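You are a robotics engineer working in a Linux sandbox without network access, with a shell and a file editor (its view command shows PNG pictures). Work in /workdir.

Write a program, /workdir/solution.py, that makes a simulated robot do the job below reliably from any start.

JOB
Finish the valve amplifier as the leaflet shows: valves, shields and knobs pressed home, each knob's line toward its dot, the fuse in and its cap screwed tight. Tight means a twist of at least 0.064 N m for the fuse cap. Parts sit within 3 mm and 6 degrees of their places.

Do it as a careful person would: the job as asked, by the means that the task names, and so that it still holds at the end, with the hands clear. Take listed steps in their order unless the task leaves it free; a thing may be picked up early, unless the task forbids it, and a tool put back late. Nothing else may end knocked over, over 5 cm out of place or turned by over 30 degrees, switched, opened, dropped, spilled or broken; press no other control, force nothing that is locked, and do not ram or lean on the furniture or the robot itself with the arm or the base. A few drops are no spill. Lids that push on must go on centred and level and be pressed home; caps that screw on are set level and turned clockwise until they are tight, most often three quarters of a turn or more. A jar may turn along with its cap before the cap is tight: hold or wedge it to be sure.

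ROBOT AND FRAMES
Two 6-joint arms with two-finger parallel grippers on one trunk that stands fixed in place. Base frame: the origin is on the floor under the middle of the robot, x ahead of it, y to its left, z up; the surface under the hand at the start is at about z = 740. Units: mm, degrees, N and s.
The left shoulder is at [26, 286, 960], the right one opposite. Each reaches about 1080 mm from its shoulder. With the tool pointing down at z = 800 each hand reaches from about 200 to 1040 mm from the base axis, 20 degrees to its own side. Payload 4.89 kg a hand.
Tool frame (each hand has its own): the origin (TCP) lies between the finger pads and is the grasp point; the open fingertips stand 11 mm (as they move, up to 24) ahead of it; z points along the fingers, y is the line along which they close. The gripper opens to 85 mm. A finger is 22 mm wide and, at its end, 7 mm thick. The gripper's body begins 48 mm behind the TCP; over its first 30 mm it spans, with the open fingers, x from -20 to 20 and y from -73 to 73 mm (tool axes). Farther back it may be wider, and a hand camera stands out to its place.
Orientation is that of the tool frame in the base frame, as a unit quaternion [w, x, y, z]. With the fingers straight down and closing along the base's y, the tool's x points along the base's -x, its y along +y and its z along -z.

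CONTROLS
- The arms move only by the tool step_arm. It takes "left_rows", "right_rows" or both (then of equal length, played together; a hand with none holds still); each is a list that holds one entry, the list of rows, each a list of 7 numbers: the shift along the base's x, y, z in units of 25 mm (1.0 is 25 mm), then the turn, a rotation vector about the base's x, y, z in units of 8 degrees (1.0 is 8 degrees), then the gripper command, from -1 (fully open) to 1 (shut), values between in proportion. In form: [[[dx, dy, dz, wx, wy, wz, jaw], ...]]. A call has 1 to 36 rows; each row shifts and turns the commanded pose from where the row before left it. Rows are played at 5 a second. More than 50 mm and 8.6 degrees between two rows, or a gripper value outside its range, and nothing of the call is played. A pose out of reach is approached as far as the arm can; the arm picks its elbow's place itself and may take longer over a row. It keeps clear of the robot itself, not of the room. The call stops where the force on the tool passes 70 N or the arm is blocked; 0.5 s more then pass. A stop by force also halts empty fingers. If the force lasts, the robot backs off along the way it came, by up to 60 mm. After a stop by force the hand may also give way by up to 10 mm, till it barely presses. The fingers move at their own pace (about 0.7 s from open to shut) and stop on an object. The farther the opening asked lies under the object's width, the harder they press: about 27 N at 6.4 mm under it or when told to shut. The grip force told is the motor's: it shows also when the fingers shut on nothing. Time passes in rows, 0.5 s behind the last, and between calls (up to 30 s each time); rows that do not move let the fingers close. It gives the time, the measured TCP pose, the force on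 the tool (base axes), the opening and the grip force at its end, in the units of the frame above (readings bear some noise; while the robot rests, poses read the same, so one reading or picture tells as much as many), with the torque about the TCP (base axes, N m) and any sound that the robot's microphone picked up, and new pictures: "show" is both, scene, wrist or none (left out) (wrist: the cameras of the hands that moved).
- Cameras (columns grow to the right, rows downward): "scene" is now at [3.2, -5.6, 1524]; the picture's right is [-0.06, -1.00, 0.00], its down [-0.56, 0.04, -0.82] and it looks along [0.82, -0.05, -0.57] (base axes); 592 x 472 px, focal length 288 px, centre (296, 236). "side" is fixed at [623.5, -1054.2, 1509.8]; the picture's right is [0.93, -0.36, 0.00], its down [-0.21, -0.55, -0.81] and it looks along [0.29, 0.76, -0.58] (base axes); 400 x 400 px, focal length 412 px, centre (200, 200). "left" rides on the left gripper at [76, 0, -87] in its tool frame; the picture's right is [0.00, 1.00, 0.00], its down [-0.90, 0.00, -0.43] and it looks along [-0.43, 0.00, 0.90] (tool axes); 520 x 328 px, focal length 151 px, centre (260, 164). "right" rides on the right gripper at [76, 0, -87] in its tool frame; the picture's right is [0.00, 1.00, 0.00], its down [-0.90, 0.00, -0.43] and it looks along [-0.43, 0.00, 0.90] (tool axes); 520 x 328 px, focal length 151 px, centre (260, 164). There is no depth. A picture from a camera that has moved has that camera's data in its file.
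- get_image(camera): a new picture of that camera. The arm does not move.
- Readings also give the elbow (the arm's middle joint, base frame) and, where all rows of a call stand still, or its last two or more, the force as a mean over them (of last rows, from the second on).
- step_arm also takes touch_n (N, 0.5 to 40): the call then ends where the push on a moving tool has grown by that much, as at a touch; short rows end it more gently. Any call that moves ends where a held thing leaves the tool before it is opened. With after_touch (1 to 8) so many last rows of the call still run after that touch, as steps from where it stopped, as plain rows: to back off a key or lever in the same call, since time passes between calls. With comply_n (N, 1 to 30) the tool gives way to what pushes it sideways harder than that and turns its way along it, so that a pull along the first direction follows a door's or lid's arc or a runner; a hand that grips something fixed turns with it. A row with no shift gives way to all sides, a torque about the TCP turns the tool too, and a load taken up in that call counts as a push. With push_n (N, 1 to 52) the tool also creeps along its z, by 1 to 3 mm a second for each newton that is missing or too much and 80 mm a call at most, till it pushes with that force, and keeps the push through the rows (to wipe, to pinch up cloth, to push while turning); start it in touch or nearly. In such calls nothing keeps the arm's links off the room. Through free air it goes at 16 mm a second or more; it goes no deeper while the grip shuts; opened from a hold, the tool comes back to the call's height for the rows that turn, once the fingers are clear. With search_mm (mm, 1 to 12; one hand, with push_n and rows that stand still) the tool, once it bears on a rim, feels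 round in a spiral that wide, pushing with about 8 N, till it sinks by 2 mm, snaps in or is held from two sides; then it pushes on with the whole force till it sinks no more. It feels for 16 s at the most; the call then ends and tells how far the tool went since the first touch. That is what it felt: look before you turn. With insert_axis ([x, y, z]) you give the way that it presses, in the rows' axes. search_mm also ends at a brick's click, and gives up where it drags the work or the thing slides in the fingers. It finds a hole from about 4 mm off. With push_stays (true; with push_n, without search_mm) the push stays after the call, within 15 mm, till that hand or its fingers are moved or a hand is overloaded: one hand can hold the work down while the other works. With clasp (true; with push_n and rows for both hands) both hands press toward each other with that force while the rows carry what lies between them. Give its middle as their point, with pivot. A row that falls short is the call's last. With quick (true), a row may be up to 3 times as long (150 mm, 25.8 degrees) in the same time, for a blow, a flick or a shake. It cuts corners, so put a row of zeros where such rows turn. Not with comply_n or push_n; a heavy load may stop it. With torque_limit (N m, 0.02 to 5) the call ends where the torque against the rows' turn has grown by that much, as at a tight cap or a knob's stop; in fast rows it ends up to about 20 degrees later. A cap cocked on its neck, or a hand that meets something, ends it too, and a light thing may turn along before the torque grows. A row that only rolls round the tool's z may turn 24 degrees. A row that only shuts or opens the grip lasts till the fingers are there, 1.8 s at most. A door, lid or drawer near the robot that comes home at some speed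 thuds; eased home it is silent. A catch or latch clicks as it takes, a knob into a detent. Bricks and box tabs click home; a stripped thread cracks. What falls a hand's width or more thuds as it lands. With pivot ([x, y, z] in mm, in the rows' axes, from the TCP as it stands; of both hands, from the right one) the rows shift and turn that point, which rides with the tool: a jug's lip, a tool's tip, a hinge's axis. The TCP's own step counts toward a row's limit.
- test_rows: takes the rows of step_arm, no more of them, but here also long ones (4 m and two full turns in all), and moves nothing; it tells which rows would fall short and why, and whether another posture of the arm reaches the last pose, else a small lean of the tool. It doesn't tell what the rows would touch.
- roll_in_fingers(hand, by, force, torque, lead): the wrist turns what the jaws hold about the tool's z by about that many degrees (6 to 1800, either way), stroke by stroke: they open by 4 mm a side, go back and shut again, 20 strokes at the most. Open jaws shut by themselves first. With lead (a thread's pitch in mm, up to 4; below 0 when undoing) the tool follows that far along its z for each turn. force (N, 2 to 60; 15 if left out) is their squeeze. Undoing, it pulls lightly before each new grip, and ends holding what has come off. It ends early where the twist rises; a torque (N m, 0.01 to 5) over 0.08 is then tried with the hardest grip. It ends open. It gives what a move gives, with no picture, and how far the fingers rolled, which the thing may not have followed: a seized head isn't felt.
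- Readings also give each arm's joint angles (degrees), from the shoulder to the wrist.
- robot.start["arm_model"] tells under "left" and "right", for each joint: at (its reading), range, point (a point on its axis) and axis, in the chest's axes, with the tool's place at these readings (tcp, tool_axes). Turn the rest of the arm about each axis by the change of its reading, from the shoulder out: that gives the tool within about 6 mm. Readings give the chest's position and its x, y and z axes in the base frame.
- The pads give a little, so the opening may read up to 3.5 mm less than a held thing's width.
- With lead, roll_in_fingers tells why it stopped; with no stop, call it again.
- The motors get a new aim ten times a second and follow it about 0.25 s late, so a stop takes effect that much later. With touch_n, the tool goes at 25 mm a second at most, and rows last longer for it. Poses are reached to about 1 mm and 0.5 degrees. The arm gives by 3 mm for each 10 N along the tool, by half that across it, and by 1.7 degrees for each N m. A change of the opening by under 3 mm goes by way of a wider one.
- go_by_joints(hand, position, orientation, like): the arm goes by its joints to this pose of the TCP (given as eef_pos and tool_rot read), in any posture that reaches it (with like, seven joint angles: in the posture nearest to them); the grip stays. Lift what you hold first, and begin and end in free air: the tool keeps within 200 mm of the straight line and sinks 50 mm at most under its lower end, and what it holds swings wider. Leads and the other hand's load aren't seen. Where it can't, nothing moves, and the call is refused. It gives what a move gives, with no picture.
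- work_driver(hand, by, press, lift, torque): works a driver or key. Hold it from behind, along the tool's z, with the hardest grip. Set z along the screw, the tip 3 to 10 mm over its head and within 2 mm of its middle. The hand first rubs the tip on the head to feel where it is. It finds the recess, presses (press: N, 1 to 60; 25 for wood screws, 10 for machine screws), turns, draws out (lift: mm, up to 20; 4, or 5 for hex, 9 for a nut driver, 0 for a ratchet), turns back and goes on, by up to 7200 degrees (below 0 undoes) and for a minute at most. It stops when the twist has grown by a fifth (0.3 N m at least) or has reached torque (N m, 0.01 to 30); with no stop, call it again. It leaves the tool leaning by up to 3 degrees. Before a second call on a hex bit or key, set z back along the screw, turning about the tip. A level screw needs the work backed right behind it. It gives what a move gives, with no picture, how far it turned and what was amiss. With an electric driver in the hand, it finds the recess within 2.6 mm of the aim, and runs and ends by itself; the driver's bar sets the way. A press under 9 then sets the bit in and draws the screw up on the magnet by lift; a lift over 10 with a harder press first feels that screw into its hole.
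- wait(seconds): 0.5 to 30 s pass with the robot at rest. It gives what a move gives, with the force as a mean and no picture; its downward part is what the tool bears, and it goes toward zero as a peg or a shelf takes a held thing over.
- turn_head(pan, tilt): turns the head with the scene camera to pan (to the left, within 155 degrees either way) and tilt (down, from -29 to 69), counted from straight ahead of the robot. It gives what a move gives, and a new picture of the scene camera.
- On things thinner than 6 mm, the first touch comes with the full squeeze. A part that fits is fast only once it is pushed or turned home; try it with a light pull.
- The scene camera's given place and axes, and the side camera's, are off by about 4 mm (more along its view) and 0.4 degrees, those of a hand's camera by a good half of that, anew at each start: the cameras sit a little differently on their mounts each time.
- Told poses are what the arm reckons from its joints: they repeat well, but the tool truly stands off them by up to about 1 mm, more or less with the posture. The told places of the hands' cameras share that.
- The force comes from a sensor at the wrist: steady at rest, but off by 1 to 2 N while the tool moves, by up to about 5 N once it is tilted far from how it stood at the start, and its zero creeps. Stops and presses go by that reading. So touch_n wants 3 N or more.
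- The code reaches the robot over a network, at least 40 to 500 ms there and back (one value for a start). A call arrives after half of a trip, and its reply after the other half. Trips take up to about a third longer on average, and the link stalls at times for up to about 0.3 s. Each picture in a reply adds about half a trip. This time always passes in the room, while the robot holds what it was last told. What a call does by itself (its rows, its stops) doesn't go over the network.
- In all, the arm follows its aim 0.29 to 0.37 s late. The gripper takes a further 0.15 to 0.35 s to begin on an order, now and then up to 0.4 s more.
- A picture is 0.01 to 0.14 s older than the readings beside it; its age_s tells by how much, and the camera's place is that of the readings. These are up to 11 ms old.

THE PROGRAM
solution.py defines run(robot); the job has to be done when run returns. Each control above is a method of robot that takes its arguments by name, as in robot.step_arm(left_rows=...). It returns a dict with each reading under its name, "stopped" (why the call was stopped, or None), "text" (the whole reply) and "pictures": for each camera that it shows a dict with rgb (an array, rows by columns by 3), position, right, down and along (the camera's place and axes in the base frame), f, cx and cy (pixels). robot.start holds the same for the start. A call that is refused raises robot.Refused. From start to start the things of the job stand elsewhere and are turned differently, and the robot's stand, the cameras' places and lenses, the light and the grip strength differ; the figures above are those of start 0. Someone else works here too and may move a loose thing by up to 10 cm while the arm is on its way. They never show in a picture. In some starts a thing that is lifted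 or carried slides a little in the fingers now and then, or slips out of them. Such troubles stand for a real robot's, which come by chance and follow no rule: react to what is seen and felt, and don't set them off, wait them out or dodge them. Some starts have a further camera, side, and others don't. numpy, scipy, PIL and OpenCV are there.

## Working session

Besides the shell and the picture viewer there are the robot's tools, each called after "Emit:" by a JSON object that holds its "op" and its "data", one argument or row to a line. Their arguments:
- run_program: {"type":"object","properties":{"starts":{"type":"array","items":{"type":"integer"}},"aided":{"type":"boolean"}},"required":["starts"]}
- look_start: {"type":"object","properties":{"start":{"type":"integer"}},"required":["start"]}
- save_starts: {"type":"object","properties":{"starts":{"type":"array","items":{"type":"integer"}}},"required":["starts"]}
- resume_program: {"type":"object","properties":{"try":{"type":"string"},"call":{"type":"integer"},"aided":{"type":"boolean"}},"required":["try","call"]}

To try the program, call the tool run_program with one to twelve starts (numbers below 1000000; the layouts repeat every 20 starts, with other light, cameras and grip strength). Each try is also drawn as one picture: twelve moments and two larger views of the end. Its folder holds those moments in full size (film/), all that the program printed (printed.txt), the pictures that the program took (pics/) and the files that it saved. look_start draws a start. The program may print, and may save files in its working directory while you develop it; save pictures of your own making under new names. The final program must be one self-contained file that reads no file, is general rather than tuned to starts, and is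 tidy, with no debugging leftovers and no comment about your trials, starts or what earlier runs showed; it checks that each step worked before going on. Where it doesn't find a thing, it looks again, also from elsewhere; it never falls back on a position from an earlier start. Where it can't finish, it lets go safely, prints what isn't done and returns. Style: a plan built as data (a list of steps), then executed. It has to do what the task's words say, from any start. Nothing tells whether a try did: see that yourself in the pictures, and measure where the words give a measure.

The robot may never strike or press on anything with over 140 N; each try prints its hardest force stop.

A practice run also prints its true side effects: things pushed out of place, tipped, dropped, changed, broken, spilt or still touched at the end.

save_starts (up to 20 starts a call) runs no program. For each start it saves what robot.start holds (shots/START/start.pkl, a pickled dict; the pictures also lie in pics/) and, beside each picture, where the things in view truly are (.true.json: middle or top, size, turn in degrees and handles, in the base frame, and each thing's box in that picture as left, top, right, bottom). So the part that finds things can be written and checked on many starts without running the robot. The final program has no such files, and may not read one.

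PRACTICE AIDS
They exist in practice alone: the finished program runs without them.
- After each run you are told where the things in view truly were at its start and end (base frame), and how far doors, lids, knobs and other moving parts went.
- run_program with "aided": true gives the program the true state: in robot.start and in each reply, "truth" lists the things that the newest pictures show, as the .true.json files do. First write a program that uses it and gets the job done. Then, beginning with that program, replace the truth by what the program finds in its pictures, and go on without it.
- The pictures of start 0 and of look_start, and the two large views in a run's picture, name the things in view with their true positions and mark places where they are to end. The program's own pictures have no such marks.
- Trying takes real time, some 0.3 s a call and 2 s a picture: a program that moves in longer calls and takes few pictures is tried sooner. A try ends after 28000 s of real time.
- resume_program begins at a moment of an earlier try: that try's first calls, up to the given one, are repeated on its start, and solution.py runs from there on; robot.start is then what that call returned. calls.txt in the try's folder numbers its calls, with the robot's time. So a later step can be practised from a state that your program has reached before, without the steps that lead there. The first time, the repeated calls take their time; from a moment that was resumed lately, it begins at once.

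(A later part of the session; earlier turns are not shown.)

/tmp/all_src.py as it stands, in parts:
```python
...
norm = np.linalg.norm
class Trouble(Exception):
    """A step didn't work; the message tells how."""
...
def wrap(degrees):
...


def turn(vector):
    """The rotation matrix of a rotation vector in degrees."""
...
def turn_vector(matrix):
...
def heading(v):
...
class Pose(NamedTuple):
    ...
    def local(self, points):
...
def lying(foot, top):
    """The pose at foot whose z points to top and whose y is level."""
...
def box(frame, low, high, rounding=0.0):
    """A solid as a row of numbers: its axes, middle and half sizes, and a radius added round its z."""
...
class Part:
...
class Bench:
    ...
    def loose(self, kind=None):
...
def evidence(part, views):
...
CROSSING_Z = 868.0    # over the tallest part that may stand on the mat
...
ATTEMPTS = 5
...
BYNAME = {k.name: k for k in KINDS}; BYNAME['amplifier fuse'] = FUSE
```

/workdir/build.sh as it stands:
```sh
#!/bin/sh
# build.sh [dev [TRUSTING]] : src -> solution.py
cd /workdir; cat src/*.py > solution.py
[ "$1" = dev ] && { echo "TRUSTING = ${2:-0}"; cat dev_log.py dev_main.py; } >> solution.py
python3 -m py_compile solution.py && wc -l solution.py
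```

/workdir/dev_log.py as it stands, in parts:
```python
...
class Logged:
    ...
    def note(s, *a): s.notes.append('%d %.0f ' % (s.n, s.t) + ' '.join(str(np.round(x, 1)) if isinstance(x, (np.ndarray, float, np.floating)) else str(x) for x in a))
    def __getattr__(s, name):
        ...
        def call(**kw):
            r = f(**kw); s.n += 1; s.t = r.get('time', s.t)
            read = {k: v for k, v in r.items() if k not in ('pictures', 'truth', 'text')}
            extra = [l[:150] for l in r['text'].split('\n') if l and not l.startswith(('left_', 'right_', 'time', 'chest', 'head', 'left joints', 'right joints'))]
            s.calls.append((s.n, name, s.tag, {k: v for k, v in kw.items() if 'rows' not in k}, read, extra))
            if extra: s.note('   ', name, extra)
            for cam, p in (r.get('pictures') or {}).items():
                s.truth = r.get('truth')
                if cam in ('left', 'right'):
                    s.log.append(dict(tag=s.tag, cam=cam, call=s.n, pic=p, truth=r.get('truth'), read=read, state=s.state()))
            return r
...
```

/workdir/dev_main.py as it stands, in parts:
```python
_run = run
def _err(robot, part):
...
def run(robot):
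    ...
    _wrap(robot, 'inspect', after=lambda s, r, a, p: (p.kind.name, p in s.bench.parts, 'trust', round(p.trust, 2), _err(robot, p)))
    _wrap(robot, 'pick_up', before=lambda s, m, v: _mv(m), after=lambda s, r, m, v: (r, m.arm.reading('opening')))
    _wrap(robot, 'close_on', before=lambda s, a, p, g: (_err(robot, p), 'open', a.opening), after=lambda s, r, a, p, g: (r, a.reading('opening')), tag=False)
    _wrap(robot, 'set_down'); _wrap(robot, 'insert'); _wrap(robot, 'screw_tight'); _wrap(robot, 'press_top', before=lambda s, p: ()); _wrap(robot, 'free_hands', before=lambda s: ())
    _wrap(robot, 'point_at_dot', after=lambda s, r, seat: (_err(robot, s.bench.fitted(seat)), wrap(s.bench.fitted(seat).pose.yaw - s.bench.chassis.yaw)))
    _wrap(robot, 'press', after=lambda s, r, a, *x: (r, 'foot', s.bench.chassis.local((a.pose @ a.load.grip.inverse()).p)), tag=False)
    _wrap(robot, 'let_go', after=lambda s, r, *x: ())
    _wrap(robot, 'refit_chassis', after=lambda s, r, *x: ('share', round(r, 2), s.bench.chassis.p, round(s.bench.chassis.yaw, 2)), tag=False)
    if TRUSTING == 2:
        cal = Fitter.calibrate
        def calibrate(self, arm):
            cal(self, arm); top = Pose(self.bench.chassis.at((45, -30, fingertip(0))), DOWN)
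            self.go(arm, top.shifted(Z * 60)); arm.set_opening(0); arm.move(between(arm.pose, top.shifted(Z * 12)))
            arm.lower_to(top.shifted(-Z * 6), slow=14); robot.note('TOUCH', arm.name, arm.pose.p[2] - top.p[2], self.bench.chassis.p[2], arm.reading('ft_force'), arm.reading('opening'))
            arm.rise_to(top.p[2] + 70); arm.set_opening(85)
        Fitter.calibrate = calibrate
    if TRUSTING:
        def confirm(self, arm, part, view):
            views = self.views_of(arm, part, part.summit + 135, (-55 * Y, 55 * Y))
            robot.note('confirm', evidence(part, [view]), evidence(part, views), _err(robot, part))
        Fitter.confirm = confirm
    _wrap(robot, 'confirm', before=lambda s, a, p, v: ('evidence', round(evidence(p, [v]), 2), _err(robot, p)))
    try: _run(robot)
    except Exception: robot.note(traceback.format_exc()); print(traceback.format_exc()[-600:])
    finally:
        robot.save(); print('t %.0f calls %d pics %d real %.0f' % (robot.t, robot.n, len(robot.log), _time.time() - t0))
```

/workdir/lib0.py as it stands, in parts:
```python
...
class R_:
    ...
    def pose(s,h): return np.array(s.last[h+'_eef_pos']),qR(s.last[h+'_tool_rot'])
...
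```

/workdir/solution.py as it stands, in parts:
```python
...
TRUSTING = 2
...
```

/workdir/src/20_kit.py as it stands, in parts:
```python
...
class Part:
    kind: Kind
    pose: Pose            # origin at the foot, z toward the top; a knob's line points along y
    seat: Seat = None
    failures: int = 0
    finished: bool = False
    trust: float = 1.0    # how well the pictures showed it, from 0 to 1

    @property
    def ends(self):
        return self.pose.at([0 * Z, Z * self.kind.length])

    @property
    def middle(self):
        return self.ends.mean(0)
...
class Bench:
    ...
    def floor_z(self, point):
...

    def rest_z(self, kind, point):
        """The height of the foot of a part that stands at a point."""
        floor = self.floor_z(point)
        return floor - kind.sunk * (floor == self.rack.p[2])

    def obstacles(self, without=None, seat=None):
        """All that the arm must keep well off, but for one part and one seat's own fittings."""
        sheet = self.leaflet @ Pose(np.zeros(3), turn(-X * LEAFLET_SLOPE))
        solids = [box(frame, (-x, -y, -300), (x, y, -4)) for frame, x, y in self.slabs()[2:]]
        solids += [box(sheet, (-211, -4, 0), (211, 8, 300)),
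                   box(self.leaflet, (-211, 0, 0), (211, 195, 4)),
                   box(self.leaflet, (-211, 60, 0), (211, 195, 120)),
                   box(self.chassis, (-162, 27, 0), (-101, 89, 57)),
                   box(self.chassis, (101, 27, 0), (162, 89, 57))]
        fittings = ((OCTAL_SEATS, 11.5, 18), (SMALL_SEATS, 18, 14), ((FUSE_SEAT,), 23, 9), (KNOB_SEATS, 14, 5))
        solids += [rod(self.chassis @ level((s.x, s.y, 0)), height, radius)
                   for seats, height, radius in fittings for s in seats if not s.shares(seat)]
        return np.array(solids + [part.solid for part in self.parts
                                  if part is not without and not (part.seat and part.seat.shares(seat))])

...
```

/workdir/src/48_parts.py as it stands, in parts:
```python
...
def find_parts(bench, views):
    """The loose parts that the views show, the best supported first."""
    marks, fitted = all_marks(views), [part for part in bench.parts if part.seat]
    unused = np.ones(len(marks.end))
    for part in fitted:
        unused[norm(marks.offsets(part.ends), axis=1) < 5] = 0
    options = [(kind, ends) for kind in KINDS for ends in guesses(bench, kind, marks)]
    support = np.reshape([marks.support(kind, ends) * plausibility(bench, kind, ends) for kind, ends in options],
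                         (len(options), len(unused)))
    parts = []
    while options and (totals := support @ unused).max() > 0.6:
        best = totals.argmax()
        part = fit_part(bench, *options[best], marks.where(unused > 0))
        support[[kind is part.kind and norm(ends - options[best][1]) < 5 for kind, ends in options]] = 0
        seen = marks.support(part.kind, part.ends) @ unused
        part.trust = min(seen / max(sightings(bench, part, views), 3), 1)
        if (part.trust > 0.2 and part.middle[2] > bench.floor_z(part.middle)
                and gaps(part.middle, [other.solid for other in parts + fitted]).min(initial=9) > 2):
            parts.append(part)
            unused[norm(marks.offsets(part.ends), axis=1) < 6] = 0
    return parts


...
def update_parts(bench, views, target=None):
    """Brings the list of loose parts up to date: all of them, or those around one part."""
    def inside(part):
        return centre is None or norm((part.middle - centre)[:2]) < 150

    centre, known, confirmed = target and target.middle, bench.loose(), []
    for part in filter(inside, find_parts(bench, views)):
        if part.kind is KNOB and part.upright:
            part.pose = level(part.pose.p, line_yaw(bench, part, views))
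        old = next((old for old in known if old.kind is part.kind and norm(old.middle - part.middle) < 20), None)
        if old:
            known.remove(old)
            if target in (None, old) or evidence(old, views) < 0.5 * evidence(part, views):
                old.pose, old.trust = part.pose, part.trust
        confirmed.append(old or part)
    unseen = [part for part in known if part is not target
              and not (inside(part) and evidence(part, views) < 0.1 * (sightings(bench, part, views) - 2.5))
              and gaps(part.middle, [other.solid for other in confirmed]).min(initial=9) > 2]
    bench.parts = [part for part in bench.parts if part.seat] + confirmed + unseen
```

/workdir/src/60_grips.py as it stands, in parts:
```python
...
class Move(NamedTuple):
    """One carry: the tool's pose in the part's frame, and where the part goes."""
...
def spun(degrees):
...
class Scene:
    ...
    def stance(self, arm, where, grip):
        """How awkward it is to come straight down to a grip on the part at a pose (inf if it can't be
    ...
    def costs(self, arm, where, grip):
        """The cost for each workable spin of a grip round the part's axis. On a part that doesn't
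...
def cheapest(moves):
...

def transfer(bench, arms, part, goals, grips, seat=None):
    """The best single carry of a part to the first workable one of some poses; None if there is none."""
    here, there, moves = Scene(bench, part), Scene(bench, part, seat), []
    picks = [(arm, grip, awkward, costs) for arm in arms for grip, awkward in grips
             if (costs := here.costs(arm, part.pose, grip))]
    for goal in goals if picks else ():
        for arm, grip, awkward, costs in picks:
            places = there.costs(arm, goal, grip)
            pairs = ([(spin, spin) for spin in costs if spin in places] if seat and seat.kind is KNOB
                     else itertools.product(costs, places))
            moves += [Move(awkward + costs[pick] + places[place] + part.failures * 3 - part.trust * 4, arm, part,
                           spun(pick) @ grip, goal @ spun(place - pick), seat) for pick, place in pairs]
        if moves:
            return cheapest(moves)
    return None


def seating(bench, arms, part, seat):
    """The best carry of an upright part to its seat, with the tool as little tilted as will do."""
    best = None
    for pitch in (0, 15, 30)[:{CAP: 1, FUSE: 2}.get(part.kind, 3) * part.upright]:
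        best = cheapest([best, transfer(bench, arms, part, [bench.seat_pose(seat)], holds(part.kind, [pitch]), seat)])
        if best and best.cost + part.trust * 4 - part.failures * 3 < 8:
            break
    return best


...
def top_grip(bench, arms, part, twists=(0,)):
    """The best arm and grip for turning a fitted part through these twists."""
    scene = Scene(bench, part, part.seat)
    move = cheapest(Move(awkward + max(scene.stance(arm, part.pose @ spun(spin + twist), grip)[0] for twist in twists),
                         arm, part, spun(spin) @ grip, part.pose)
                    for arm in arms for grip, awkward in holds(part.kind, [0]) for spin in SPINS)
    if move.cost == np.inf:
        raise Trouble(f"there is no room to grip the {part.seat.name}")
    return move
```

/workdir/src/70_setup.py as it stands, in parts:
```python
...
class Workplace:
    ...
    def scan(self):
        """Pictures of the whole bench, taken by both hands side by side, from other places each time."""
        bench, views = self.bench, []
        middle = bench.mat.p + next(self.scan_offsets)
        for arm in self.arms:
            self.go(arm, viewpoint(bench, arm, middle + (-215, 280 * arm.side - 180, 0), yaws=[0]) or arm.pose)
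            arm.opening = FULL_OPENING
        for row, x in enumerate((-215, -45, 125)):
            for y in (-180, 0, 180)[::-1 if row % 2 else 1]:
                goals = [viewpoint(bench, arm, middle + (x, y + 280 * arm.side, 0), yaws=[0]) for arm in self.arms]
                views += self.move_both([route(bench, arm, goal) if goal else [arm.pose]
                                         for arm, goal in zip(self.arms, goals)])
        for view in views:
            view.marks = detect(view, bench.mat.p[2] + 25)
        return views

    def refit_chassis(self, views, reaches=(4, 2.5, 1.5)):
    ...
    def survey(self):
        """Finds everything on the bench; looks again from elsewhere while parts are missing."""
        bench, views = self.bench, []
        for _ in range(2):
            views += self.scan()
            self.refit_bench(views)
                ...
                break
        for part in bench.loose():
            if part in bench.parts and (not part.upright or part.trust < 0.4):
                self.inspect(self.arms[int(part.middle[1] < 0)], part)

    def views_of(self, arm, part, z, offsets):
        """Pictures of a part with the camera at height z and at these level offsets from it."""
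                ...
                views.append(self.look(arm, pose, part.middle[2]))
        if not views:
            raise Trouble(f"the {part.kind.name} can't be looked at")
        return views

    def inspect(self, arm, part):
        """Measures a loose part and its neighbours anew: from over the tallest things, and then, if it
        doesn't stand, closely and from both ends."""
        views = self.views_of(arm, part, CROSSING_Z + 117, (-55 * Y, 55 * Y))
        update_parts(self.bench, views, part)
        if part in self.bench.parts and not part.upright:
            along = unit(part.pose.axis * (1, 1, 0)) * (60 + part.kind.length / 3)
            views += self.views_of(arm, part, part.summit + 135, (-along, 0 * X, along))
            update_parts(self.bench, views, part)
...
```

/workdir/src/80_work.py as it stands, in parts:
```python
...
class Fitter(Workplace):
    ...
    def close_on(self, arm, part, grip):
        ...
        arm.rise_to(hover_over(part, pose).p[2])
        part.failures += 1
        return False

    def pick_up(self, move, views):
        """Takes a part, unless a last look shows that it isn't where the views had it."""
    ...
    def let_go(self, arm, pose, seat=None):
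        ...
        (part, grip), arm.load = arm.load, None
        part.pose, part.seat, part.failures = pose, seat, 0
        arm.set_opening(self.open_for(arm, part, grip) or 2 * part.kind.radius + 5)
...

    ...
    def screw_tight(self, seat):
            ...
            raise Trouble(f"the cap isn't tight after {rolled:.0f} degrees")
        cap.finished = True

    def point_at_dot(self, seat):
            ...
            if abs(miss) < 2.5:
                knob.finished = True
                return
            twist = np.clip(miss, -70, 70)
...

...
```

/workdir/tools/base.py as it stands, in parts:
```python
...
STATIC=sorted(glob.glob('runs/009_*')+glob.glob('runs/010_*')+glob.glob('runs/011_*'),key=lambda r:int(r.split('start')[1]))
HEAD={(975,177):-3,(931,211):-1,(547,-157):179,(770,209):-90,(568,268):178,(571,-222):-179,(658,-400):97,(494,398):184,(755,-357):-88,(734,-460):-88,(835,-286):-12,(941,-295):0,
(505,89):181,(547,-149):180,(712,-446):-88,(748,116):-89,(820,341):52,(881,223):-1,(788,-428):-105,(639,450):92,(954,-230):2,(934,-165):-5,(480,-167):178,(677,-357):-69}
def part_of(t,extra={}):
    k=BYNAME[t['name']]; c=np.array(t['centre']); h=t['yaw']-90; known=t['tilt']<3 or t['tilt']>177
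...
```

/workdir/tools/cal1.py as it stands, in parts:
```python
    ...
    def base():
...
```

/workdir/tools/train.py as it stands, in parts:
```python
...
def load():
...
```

View /workdir/v/a.png

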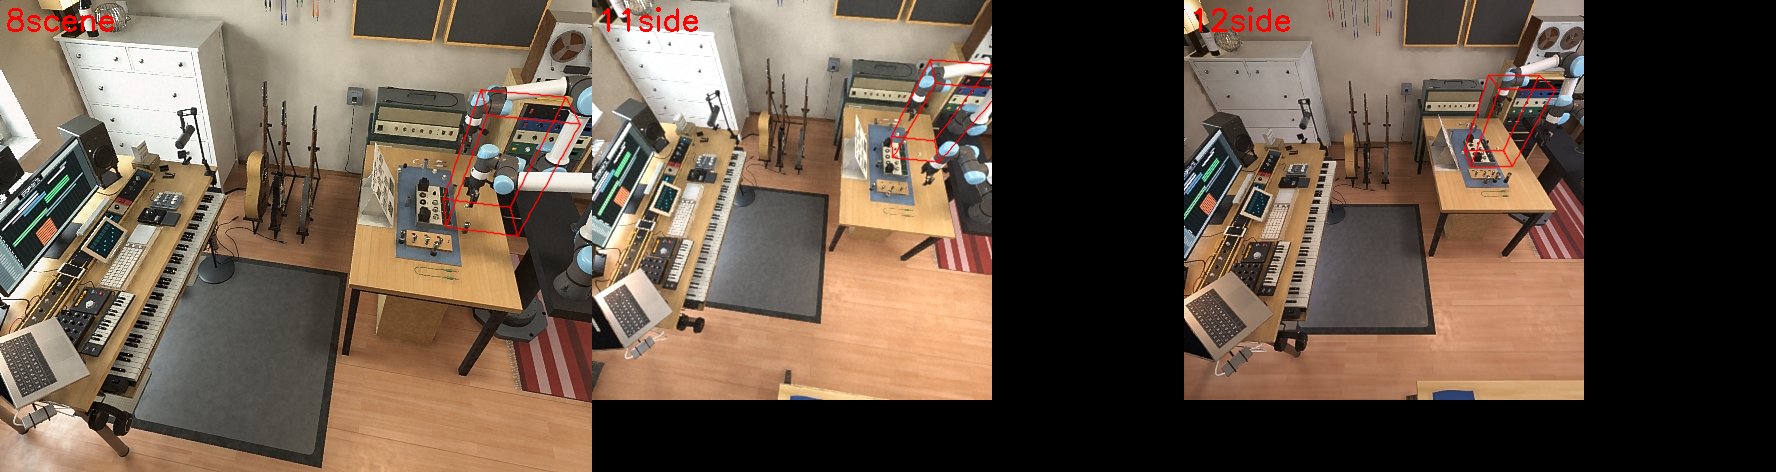

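```bash
cd /workdir; df -h /workdir | tail -1; du -sh runs data; (nohup python3 tools/train.py nets/v2.pkl 24000 nets/v1.pkl 0.01 > nets/v2.log 2>&1 &)
python3 - <<'E'
import re
def sub(f,a,b,n=1):
    s=open(f).read(); assert s.count(a)>=1,(f,a); open(f,'w').write(s.replace(a,b,n))
sub('src/20_kit.py','''    failures: int = 0
    finished: bool = False
''','''    failures: int = 0
    missed: tuple = ()    # the tool's orientations in grips that failed
''')
sub('src/20_kit.py','''    def rest_z(self''','''    def on_table(self, point):
        x, y, z = self.mat.local(point)
        return abs(x) < 600 and -430 < y < 370 and point[2] > self.floor_z(point)

    def rest_z(self''')
sub('src/20_kit.py','''        """All that the arm must keep well off, but for one part and one seat's own fittings."""''',
'''        """All that the arm must keep well off, but for one part and one seat's own fittings. The
        room on both sides of the table counts as furnished."""''')
sub('src/20_kit.py','''                   box(self.chassis, (101, 27, 0), (162, 89, 57))]''','''                   box(self.chassis, (101, 27, 0), (162, 89, 57)),
                   box(self.mat, (735, -1000, -700), (1500, 1000, 235)),
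                   box(self.mat, (-1500, -1000, -700), (-735, 1000, 235))]''')
sub('src/48_parts.py','''        if (part.trust > 0.2 and part.middle[2] > bench.floor_z(part.middle)
''','''        if (part.trust > 0.2 and bench.on_table(part.middle)
''')
sub('src/48_parts.py','''    bench.parts = [part for part in bench.parts if part.seat] + confirmed + unseen
''','''    parts = [part for part in bench.parts if part.seat] + sorted(confirmed + unseen, key=lambda part: -part.trust)
    bench.parts = [part for i, part in enumerate(parts) if part.seat or part.trust > 0.4
                   or sum(other.kind is part.kind for other in parts[:i]) < part.kind.count]
''')
sub('src/70_setup.py','''            if part in bench.parts and (not part.upright or part.trust < 0.4):
                self.inspect(self.arms[int(part.middle[1] < 0)], part)
''','''            if part in bench.parts and (not part.upright or part.trust < 0.4):
                self.inspect(self.arms[int(part.middle[1] < 0)], part)
''')
sub('src/70_setup.py','''        if not views:
            raise Trouble(f"the {part.kind.name} can't be looked at")
        return views
''','''        return views
''')
sub('src/70_setup.py','''        views = self.views_of(arm, part, CROSSING_Z + 117, (-55 * Y, 55 * Y))
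        update_parts(self.bench, views, part)
''','''        views = self.views_of(arm, part, CROSSING_Z + 117, (-55 * Y, 55 * Y))
        if not views:
            return views
        update_parts(self.bench, views, part)
''')
sub('src/60_grips.py','''            moves += [Move(awkward + costs[pick] + places[place] + part.failures * 3 - part.trust * 4, arm, part,
                           spun(pick) @ grip, goal @ spun(place - pick), seat) for pick, place in pairs]
''','''            doubts = {spin: doubt(part, spun(spin) @ grip) for spin in costs}
            moves += [Move(awkward + costs[pick] + doubts[pick] + places[place], arm, part,
                           spun(pick) @ grip, goal @ spun(place - pick), seat) for pick, place in pairs]
''')
sub('src/60_grips.py','''def transfer(''','''def doubt(part, grip):
    """The extra cost of a part that was seen poorly or has been missed, the more so with a like grip."""
    angles = np.array([norm(turn_vector(R.T @ part.pose.R @ grip.R)) for R in part.missed])
    return 4 * (1 - part.trust) + 2 * part.failures + 10 * np.exp(-(angles / 25) ** 2).sum()


def transfer(''')
sub('src/60_grips.py','''best.cost + part.trust * 4 - part.failures * 3 < 8''','''best.cost < 11''')
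sub('src/80_work.py','''        part.failures += 1
        return False

    def pick_up''','''        part.failures, part.missed = part.failures + 1, (*part.missed, pose.R)
        return False

    def pick_up''')
sub('src/80_work.py','''part.pose, part.seat, part.failures = pose, seat, 0''','''part.pose, part.seat, part.failures, part.missed = pose, seat, 0, ()''')
sub('src/80_work.py','''        cap.finished = True
''','')
sub('src/80_work.py','''                knob.finished = True
''','')
sub('src/60_grips.py','''    move = cheapest(Move(awkward + max(scene.stance(arm, part.pose @ spun(spin + twist), grip)[0] for twist in twists),
''','''    move = cheapest(Move(awkward + doubt(part, spun(spin) @ grip)
                         + max(scene.stance(arm, part.pose @ spun(spin + twist), grip)[0] for twist in twists),
''')
E
cat tools/ev_plan.py; python3 - <<'E'
import pickle
log=pickle.load(open('/workdir/runs/012_start49/log.pkl','rb'))
l=log[60]; print(l['call'],l['cam']); [print(t) for t in l['truth'][:4]]
E
```

```text
/dev/vda        252G  3.2G   78G   4% /
1.7G	runs
105M	data
exec(open('/workdir/tools/base.py').read())
def world(run):
    log,ex=load(run); n=int(run.split('start')[1])%20
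    start=pickle.load(open(f'shots/{n}/start.pkl','rb')); rob=types.SimpleNamespace(start=start)
    b=Bench(**{k:Pose(*v) for k,v in ex['bench'].items()}); b.chassis=true_chassis(log)
    for k,z in (('mat',749),('rack',766),('leaflet',740)): getattr(b,k).p[2]=z
    t=[t for l in log for t in l['truth'] if 'leaf' in t['name'] or 'instr' in t['name']][0]; b.leaflet=level((*t['centre'][:2],740),t['yaw'])@level((0,-96.5,0))
    b.parts=true_parts([l for l in log if l['tag']=='scan'])
    return b,[Arm(rob,'left'),Arm(rob,'right')]
def pitch(m): return angle_between(-m.grip.axis,Z)
if __name__=='__main__':
  runs=STATIC[int(sys.argv[1])::2] if len(sys.argv)==2 else [r for r in STATIC if r[-2:] in sys.argv[2:]]
  for run in runs:
    b,arms=world(run); out=[]; t0=time.time(); tm=0
    for a in arms: a.pose=Pose(np.array([420,560.*a.side,1080]),DOWN)
    try:
        for seat in (None,)+SEATS:
            for i in range(6):
                t1=time.time(); m=next_move(b,arms,seat) if seat else rescue(b,arms); tm=max(tm,time.time()-t1)
                if not m: out.append('|'); break
                a=m.arm; p=m.part
                a.opening=Scene(b,p).stance(a,p.pose,m.grip)[1]; h=hover_over(p,p.pose@m.grip); r1=route(b,a,h); a.pose=h.shifted(Z*10); a.load=Load(p,m.grip); a.opening=0
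                g=(m.goal@m.grip).shifted(Z*(p.kind.entry-p.kind.home+20 if m.seat else 25)); r2=route(b,a,g); gap=path_room(b,a,a.pose,r2)
                p.pose=level(m.goal.p,m.goal.yaw*(p.kind is KNOB)) if m.goal.axis[2]>.999 else lying(m.goal.p,m.goal.at(Z*10)); p.seat=m.seat; a.load=None; a.opening=2*p.kind.radius+10; a.pose=hover_over(p,m.goal@m.grip)
                out.append(f"{'' if m.seat else '>' if p.upright else '_'}{'PRsSKCF'[KINDS.index(p.kind)]}{a.name[0]}{pitch(m):.0f}:{m.cost+4:.0f}"+(f'(g{gap:.0f})' if gap<5 else ''))
                if m.seat: break
            else: raise Trouble('loop')
            if seat and seat.kind is CAP: m=top_grip(b,arms,p,(-60,-30,0,30,60)); out.append(f'[{m.cost:.0f}]')
            if seat and seat.kind is KNOB: top_grip(b,arms,p,(0,10))
    except Trouble as e: out.append('TROUBLE '+str(e))
    print(run[-2:],'%.0fs/%.0f'%(time.time()-t0,tm),' '.join(o for o in out if o[0] in '>_T|' or '(' in o or float(o.split(':')[-1].strip('[]'))>7),flush=True)
71 right
{'name': 'power valve', 'centre': [608.0, 169.0, 790.0], 'size': [32.0, 32.0, 100.0], 'yaw': -32.0, 'tilt': 0, 'foot_top_z': [740.0, 840.0]}
{'name': 'power valve', 'centre': [690.0, 418.0, 799.0], 'size': [32.0, 32.0, 100.0], 'yaw': -169.0, 'tilt': 0, 'foot_top_z': [749.0, 849.0]}
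{'name': 'rectifier valve', 'centre': [924.0, 280.0, 789.0], 'size': [32.0, 32.0, 80.0], 'yaw': 30.0, 'tilt': 0, 'foot_top_z': [749.0, 829.0]}
{'name': 'small valve', 'centre': [735.0, 375.0, 788.0], 'size': [21.0, 21.0, 58.0], 'yaw': -90.0, 'tilt': 0, 'foot_top_z': [759.0, 817.0]}
```

```bash
cd /workdir; sed -i 's/{m.cost+4:.0f}/{m.cost:.0f}/' tools/ev_plan.py; python3 - <<'E'
exec(open('tools/base.py').read())
for run in STATIC:
    log,ex=load(run); seen=set()
    for l in log:
        for t in l['truth']:
            if t['name'] in BYNAME and t['tilt']>2 and (t['name'],round(t['centre'][0]/20),round(t['centre'][1]/20)) not in seen:
                seen.add((t['name'],round(t['centre'][0]/20),round(t['centre'][1]/20))); p=part_of(t)
                print(run[-2:],t['name'],t['centre'],t['yaw'],t['tilt'],t['foot_top_z'],'HEAD',round(heading(p.pose.axis)),p.known,'diff',round(wrap(heading(p.pose.axis)-t['yaw'])))
E
python3 -c "
import json,glob
t=json.load(open(glob.glob('/workdir/shots/1/pics/*left.true.json')[0])); print(str(t)[:900])"
```

```text
21 power valve [494.0, 398.0, 761.0] -87.0 98 [735.0, 786.0] HEAD -176 True diff -89
23 power valve [975.0, 177.0, 755.0] -95.0 91 [736.0, 775.0] HEAD -3 True diff 92
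23 power valve [931.0, 211.0, 761.0] 110.0 99 [733.0, 789.0] HEAD -1 True diff -111
23 control knob [547.0, -157.0, 752.0] -91.0 98 [735.0, 769.0] HEAD 179 True diff -90
24 power valve [770.0, 209.0, 798.0] 101.0 24 [744.0, 851.0] HEAD -90 True diff 169
24 rectifier valve [568.0, 268.0, 755.0] 84.0 91 [736.0, 775.0] HEAD 178 True diff 94
24 valve shield [571.0, -222.0, 754.0] -89.0 90 [736.0, 772.0] HEAD -179 True diff -90
24 control knob [658.0, -400.0, 755.0] -170.0 35 [738.0, 772.0] HEAD 97 True diff -93
29 valve shield [755.0, -357.0, 754.0] 2.0 90 [736.0, 772.0] HEAD -88 True diff -90
31 valve shield [734.0, -460.0, 754.0] -178.0 90 [736.0, 772.0] HEAD -88 True diff 90
31 control knob [835.0, -286.0, 752.0] 52.0 98 [735.0, 769.0] HEAD -12 True diff -64
33 valve shield [941.0, -295.0, 755.0] -90.0 90 [736.0, 773.0] HEAD 0 True diff 90
35 valve shield [480.0, -167.0, 755.0] -92.0 90 [736.0, 773.0] HEAD 178 True diff -90
36 power valve [505.0, 89.0, 755.0] 93.0 91 [732.0, 778.0] HEAD -179 True diff 88
36 control knob [547.0, -149.0, 752.0] -120.0 98 [735.0, 769.0] HEAD 180 True diff -60
36 control knob [712.0, -446.0, 752.0] 176.0 98 [732.0, 771.0] HEAD -88 True diff 96
37 valve shield [677.0, -357.0, 755.0] -159.0 90 [734.0, 775.0] HEAD -69 True diff 90
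38 power valve [748.0, 116.0, 764.0] -4.0 91 [745.0, 784.0] HEAD -89 True diff -85
38 power valve [820.0, 341.0, 761.0] 140.0 99 [735.0, 788.0] HEAD 52 True diff -88
38 rectifier valve [881.0, 223.0, 755.0] 89.0 91 [736.0, 775.0] HEAD -1 True diff -90
38 control knob [788.0, -428.0, 755.0] -17.0 34 [738.0, 772.0] HEAD -105 True diff -88
39 power valve [639.0, 450.0, 764.0] 3.0 91 [741.0, 787.0] HEAD 92 True diff 89
39 valve shield [954.0, -230.0, 754.0] 92.0 90 [736.0, 772.0] HEAD 2 True diff -90
39 control knob [934.0, -165.0, 752.0] -102.0 98 [732.0, 771.0] HEAD -5 True diff 97
{'time_s': 0.0, 'things': [{'name': 'power valve', 'centre': [494.0, 398.0, 761.0], 'size': [32.0, 32.0, 100.0], 'yaw': -87.0, 'tilt': 98, 'foot_top_z': [735.0, 786.0], 'box': [270, 105, 281, 142]}, {'name': 'power valve', 'centre': [514.0, 324.0, 790.0], 'size': [32.0, 32.0, 100.0], 'yaw': -99.0, 'tilt': 0, 'foot_top_z': [740.0, 840.0], 'box': [242, 124, 255, 143]}, {'name': 'rectifier valve', 'centre': [577.0, 451.0, 789.0], 'size': [32.0, 32.0, 80.0], 'yaw': 77.0, 'tilt': 0, 'foot_top_z': [749.0, 829.0], 'box': [286, 146, 301, 164]}, {'name': 'small valve', 'centre': [635.0, 375.0, 788.0], 'size': [21.0, 21.0, 58.0], 'yaw': -90.0, 'tilt': 0, 'foot_top_z': [759.0, 817.0], 'box': [263, 166, 270, 178]}, {'name': 'small valve', 'centre': [700.0, 375.0, 788.0], 'size': [21.0, 21.0, 58.0], 'yaw': -90.0, 'tilt': 0, 'foot_top_z': [759.0, 817.0], 'box': [263, 183, 270, 196]}, {'name': 'small v
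```

```bash
cd /workdir; timeout 570 python3 tools/ev_plan.py 0 24 29 31 33 35 37 38 39 26 2>&1 | cut -c1-250; cat nets/v2.log
```

```text
24 15s/5 | >Pl45:11 >Rl45:6 >Sr45:6 >Kr0:3
26 14s/4 | Kl0:8 Kl0:8
29 17s/6 | _Sr75:9 >Sr45:7
31 17s/8 | >Sr60:8 _Kr105:17 >Kr52:7
33 14s/5 | _Sr90:11 >Sl52:7
35 14s/6 | >Sr45:6 Kl0:9
37 13s/6 | >Sr60:9
38 27s/12 | >Pl60:9 _Pl120:19 >Pl52:7 _Rl130:45 >Rl60:8 >Kr0:3
39 18s/7 | >Pl45:6 _Sr105:12 >Sr45:7 _Kr120:26 >Kr52:7
1226 88110
20 rel 0.257 1s
250 rel 0.357 18s
500 rel 0.413 47s
750 rel 0.414 75s
1000 rel 0.417 101s
1250 rel 0.419 128s
1500 rel 0.430 153s
```

```bash
cd /workdir; python3 - <<'E'
s=open('dev_main.py').read()
a=s.index("    if TRUSTING == 2:"); b=s.index("    if TRUSTING:\n")
s=s[:a]+'''    if TRUSTING == 2:
        global update_parts
        real = update_parts
        def update_parts(bench, views, target=None):
            real(bench, views, target)
            for t in {tuple(t['centre']): t for l in robot.log[-len(views):] for t in l['truth'] or [] if t['name'] in BYNAME and t['tilt'] > 2}.values():
                c, k = np.array(t['centre']), BYNAME[t['name']]
                h = [v for (x, y), v in HEAD.items() if np.hypot(x - c[0], y - c[1]) < 4]
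                if not h or (target and norm(target.middle - c) > 100): continue
                ax = turn(Z * h[0]) @ turn(Y * t['tilt']) @ Z; true = Part(k, lying(c - ax * k.length / 2, c + ax * k.length / 2))
                near = [p for p in bench.loose() if norm(p.middle - c) < 25]
                if len(near) == 1 and near[0].kind is k and norm(near[0].ends - true.ends, axis=1).max() < 4: continue
                robot.note('ORACLE', k.name, c, [(p.kind.name, norm(p.ends - true.ends, axis=1).round(1)) for p in near])
                keep = next((p for p in near + [target] if p and p.kind is k and norm(p.middle - c) < 25), true); keep.pose = true.pose; keep.trust = .6
                bench.parts = [p for p in bench.parts if p not in near and p is not keep] + [keep]
'''+s[b:]
s='''HEAD={(975,177):-3,(931,211):-1,(547,-157):179,(770,209):-90,(568,268):178,(571,-222):-179,(658,-400):97,(494,398):184,(755,-357):-88,(734,-460):-88,(835,-286):-12,(941,-295):0,
(505,89):181,(547,-149):180,(712,-446):-88,(748,116):-89,(820,341):52,(881,223):-1,(788,-428):-105,(639,450):92,(954,-230):2,(934,-165):-5,(480,-167):178,(677,-357):-69}
'''+s
s=s.replace("robot.note('confirm', evidence(part, [view]), evidence(part, views), _err(robot, part))","robot.note('confirm', evidence(part, [view]), views and evidence(part, views), _err(robot, part))")
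s=s.replace("    try: _run(robot)\n","    global ATTEMPTS\n    if TRUSTING: ATTEMPTS = 2\n    try: _run(robot)\n")
open('dev_main.py','w').write(s)
s=open('dev_log.py').read()
s=s.replace("'left joints', 'right joints'))]","'left joints', 'right joints', 'stops so far', 'hardest press'))]")
open('dev_log.py','w').write(s)
E
./build.sh dev 2; (nohup sh -c 'sleep 240; top -b -n 2 -d 5 | head -60' > v/top.txt 2>&1 &)
```

```text
2287 solution.py
```

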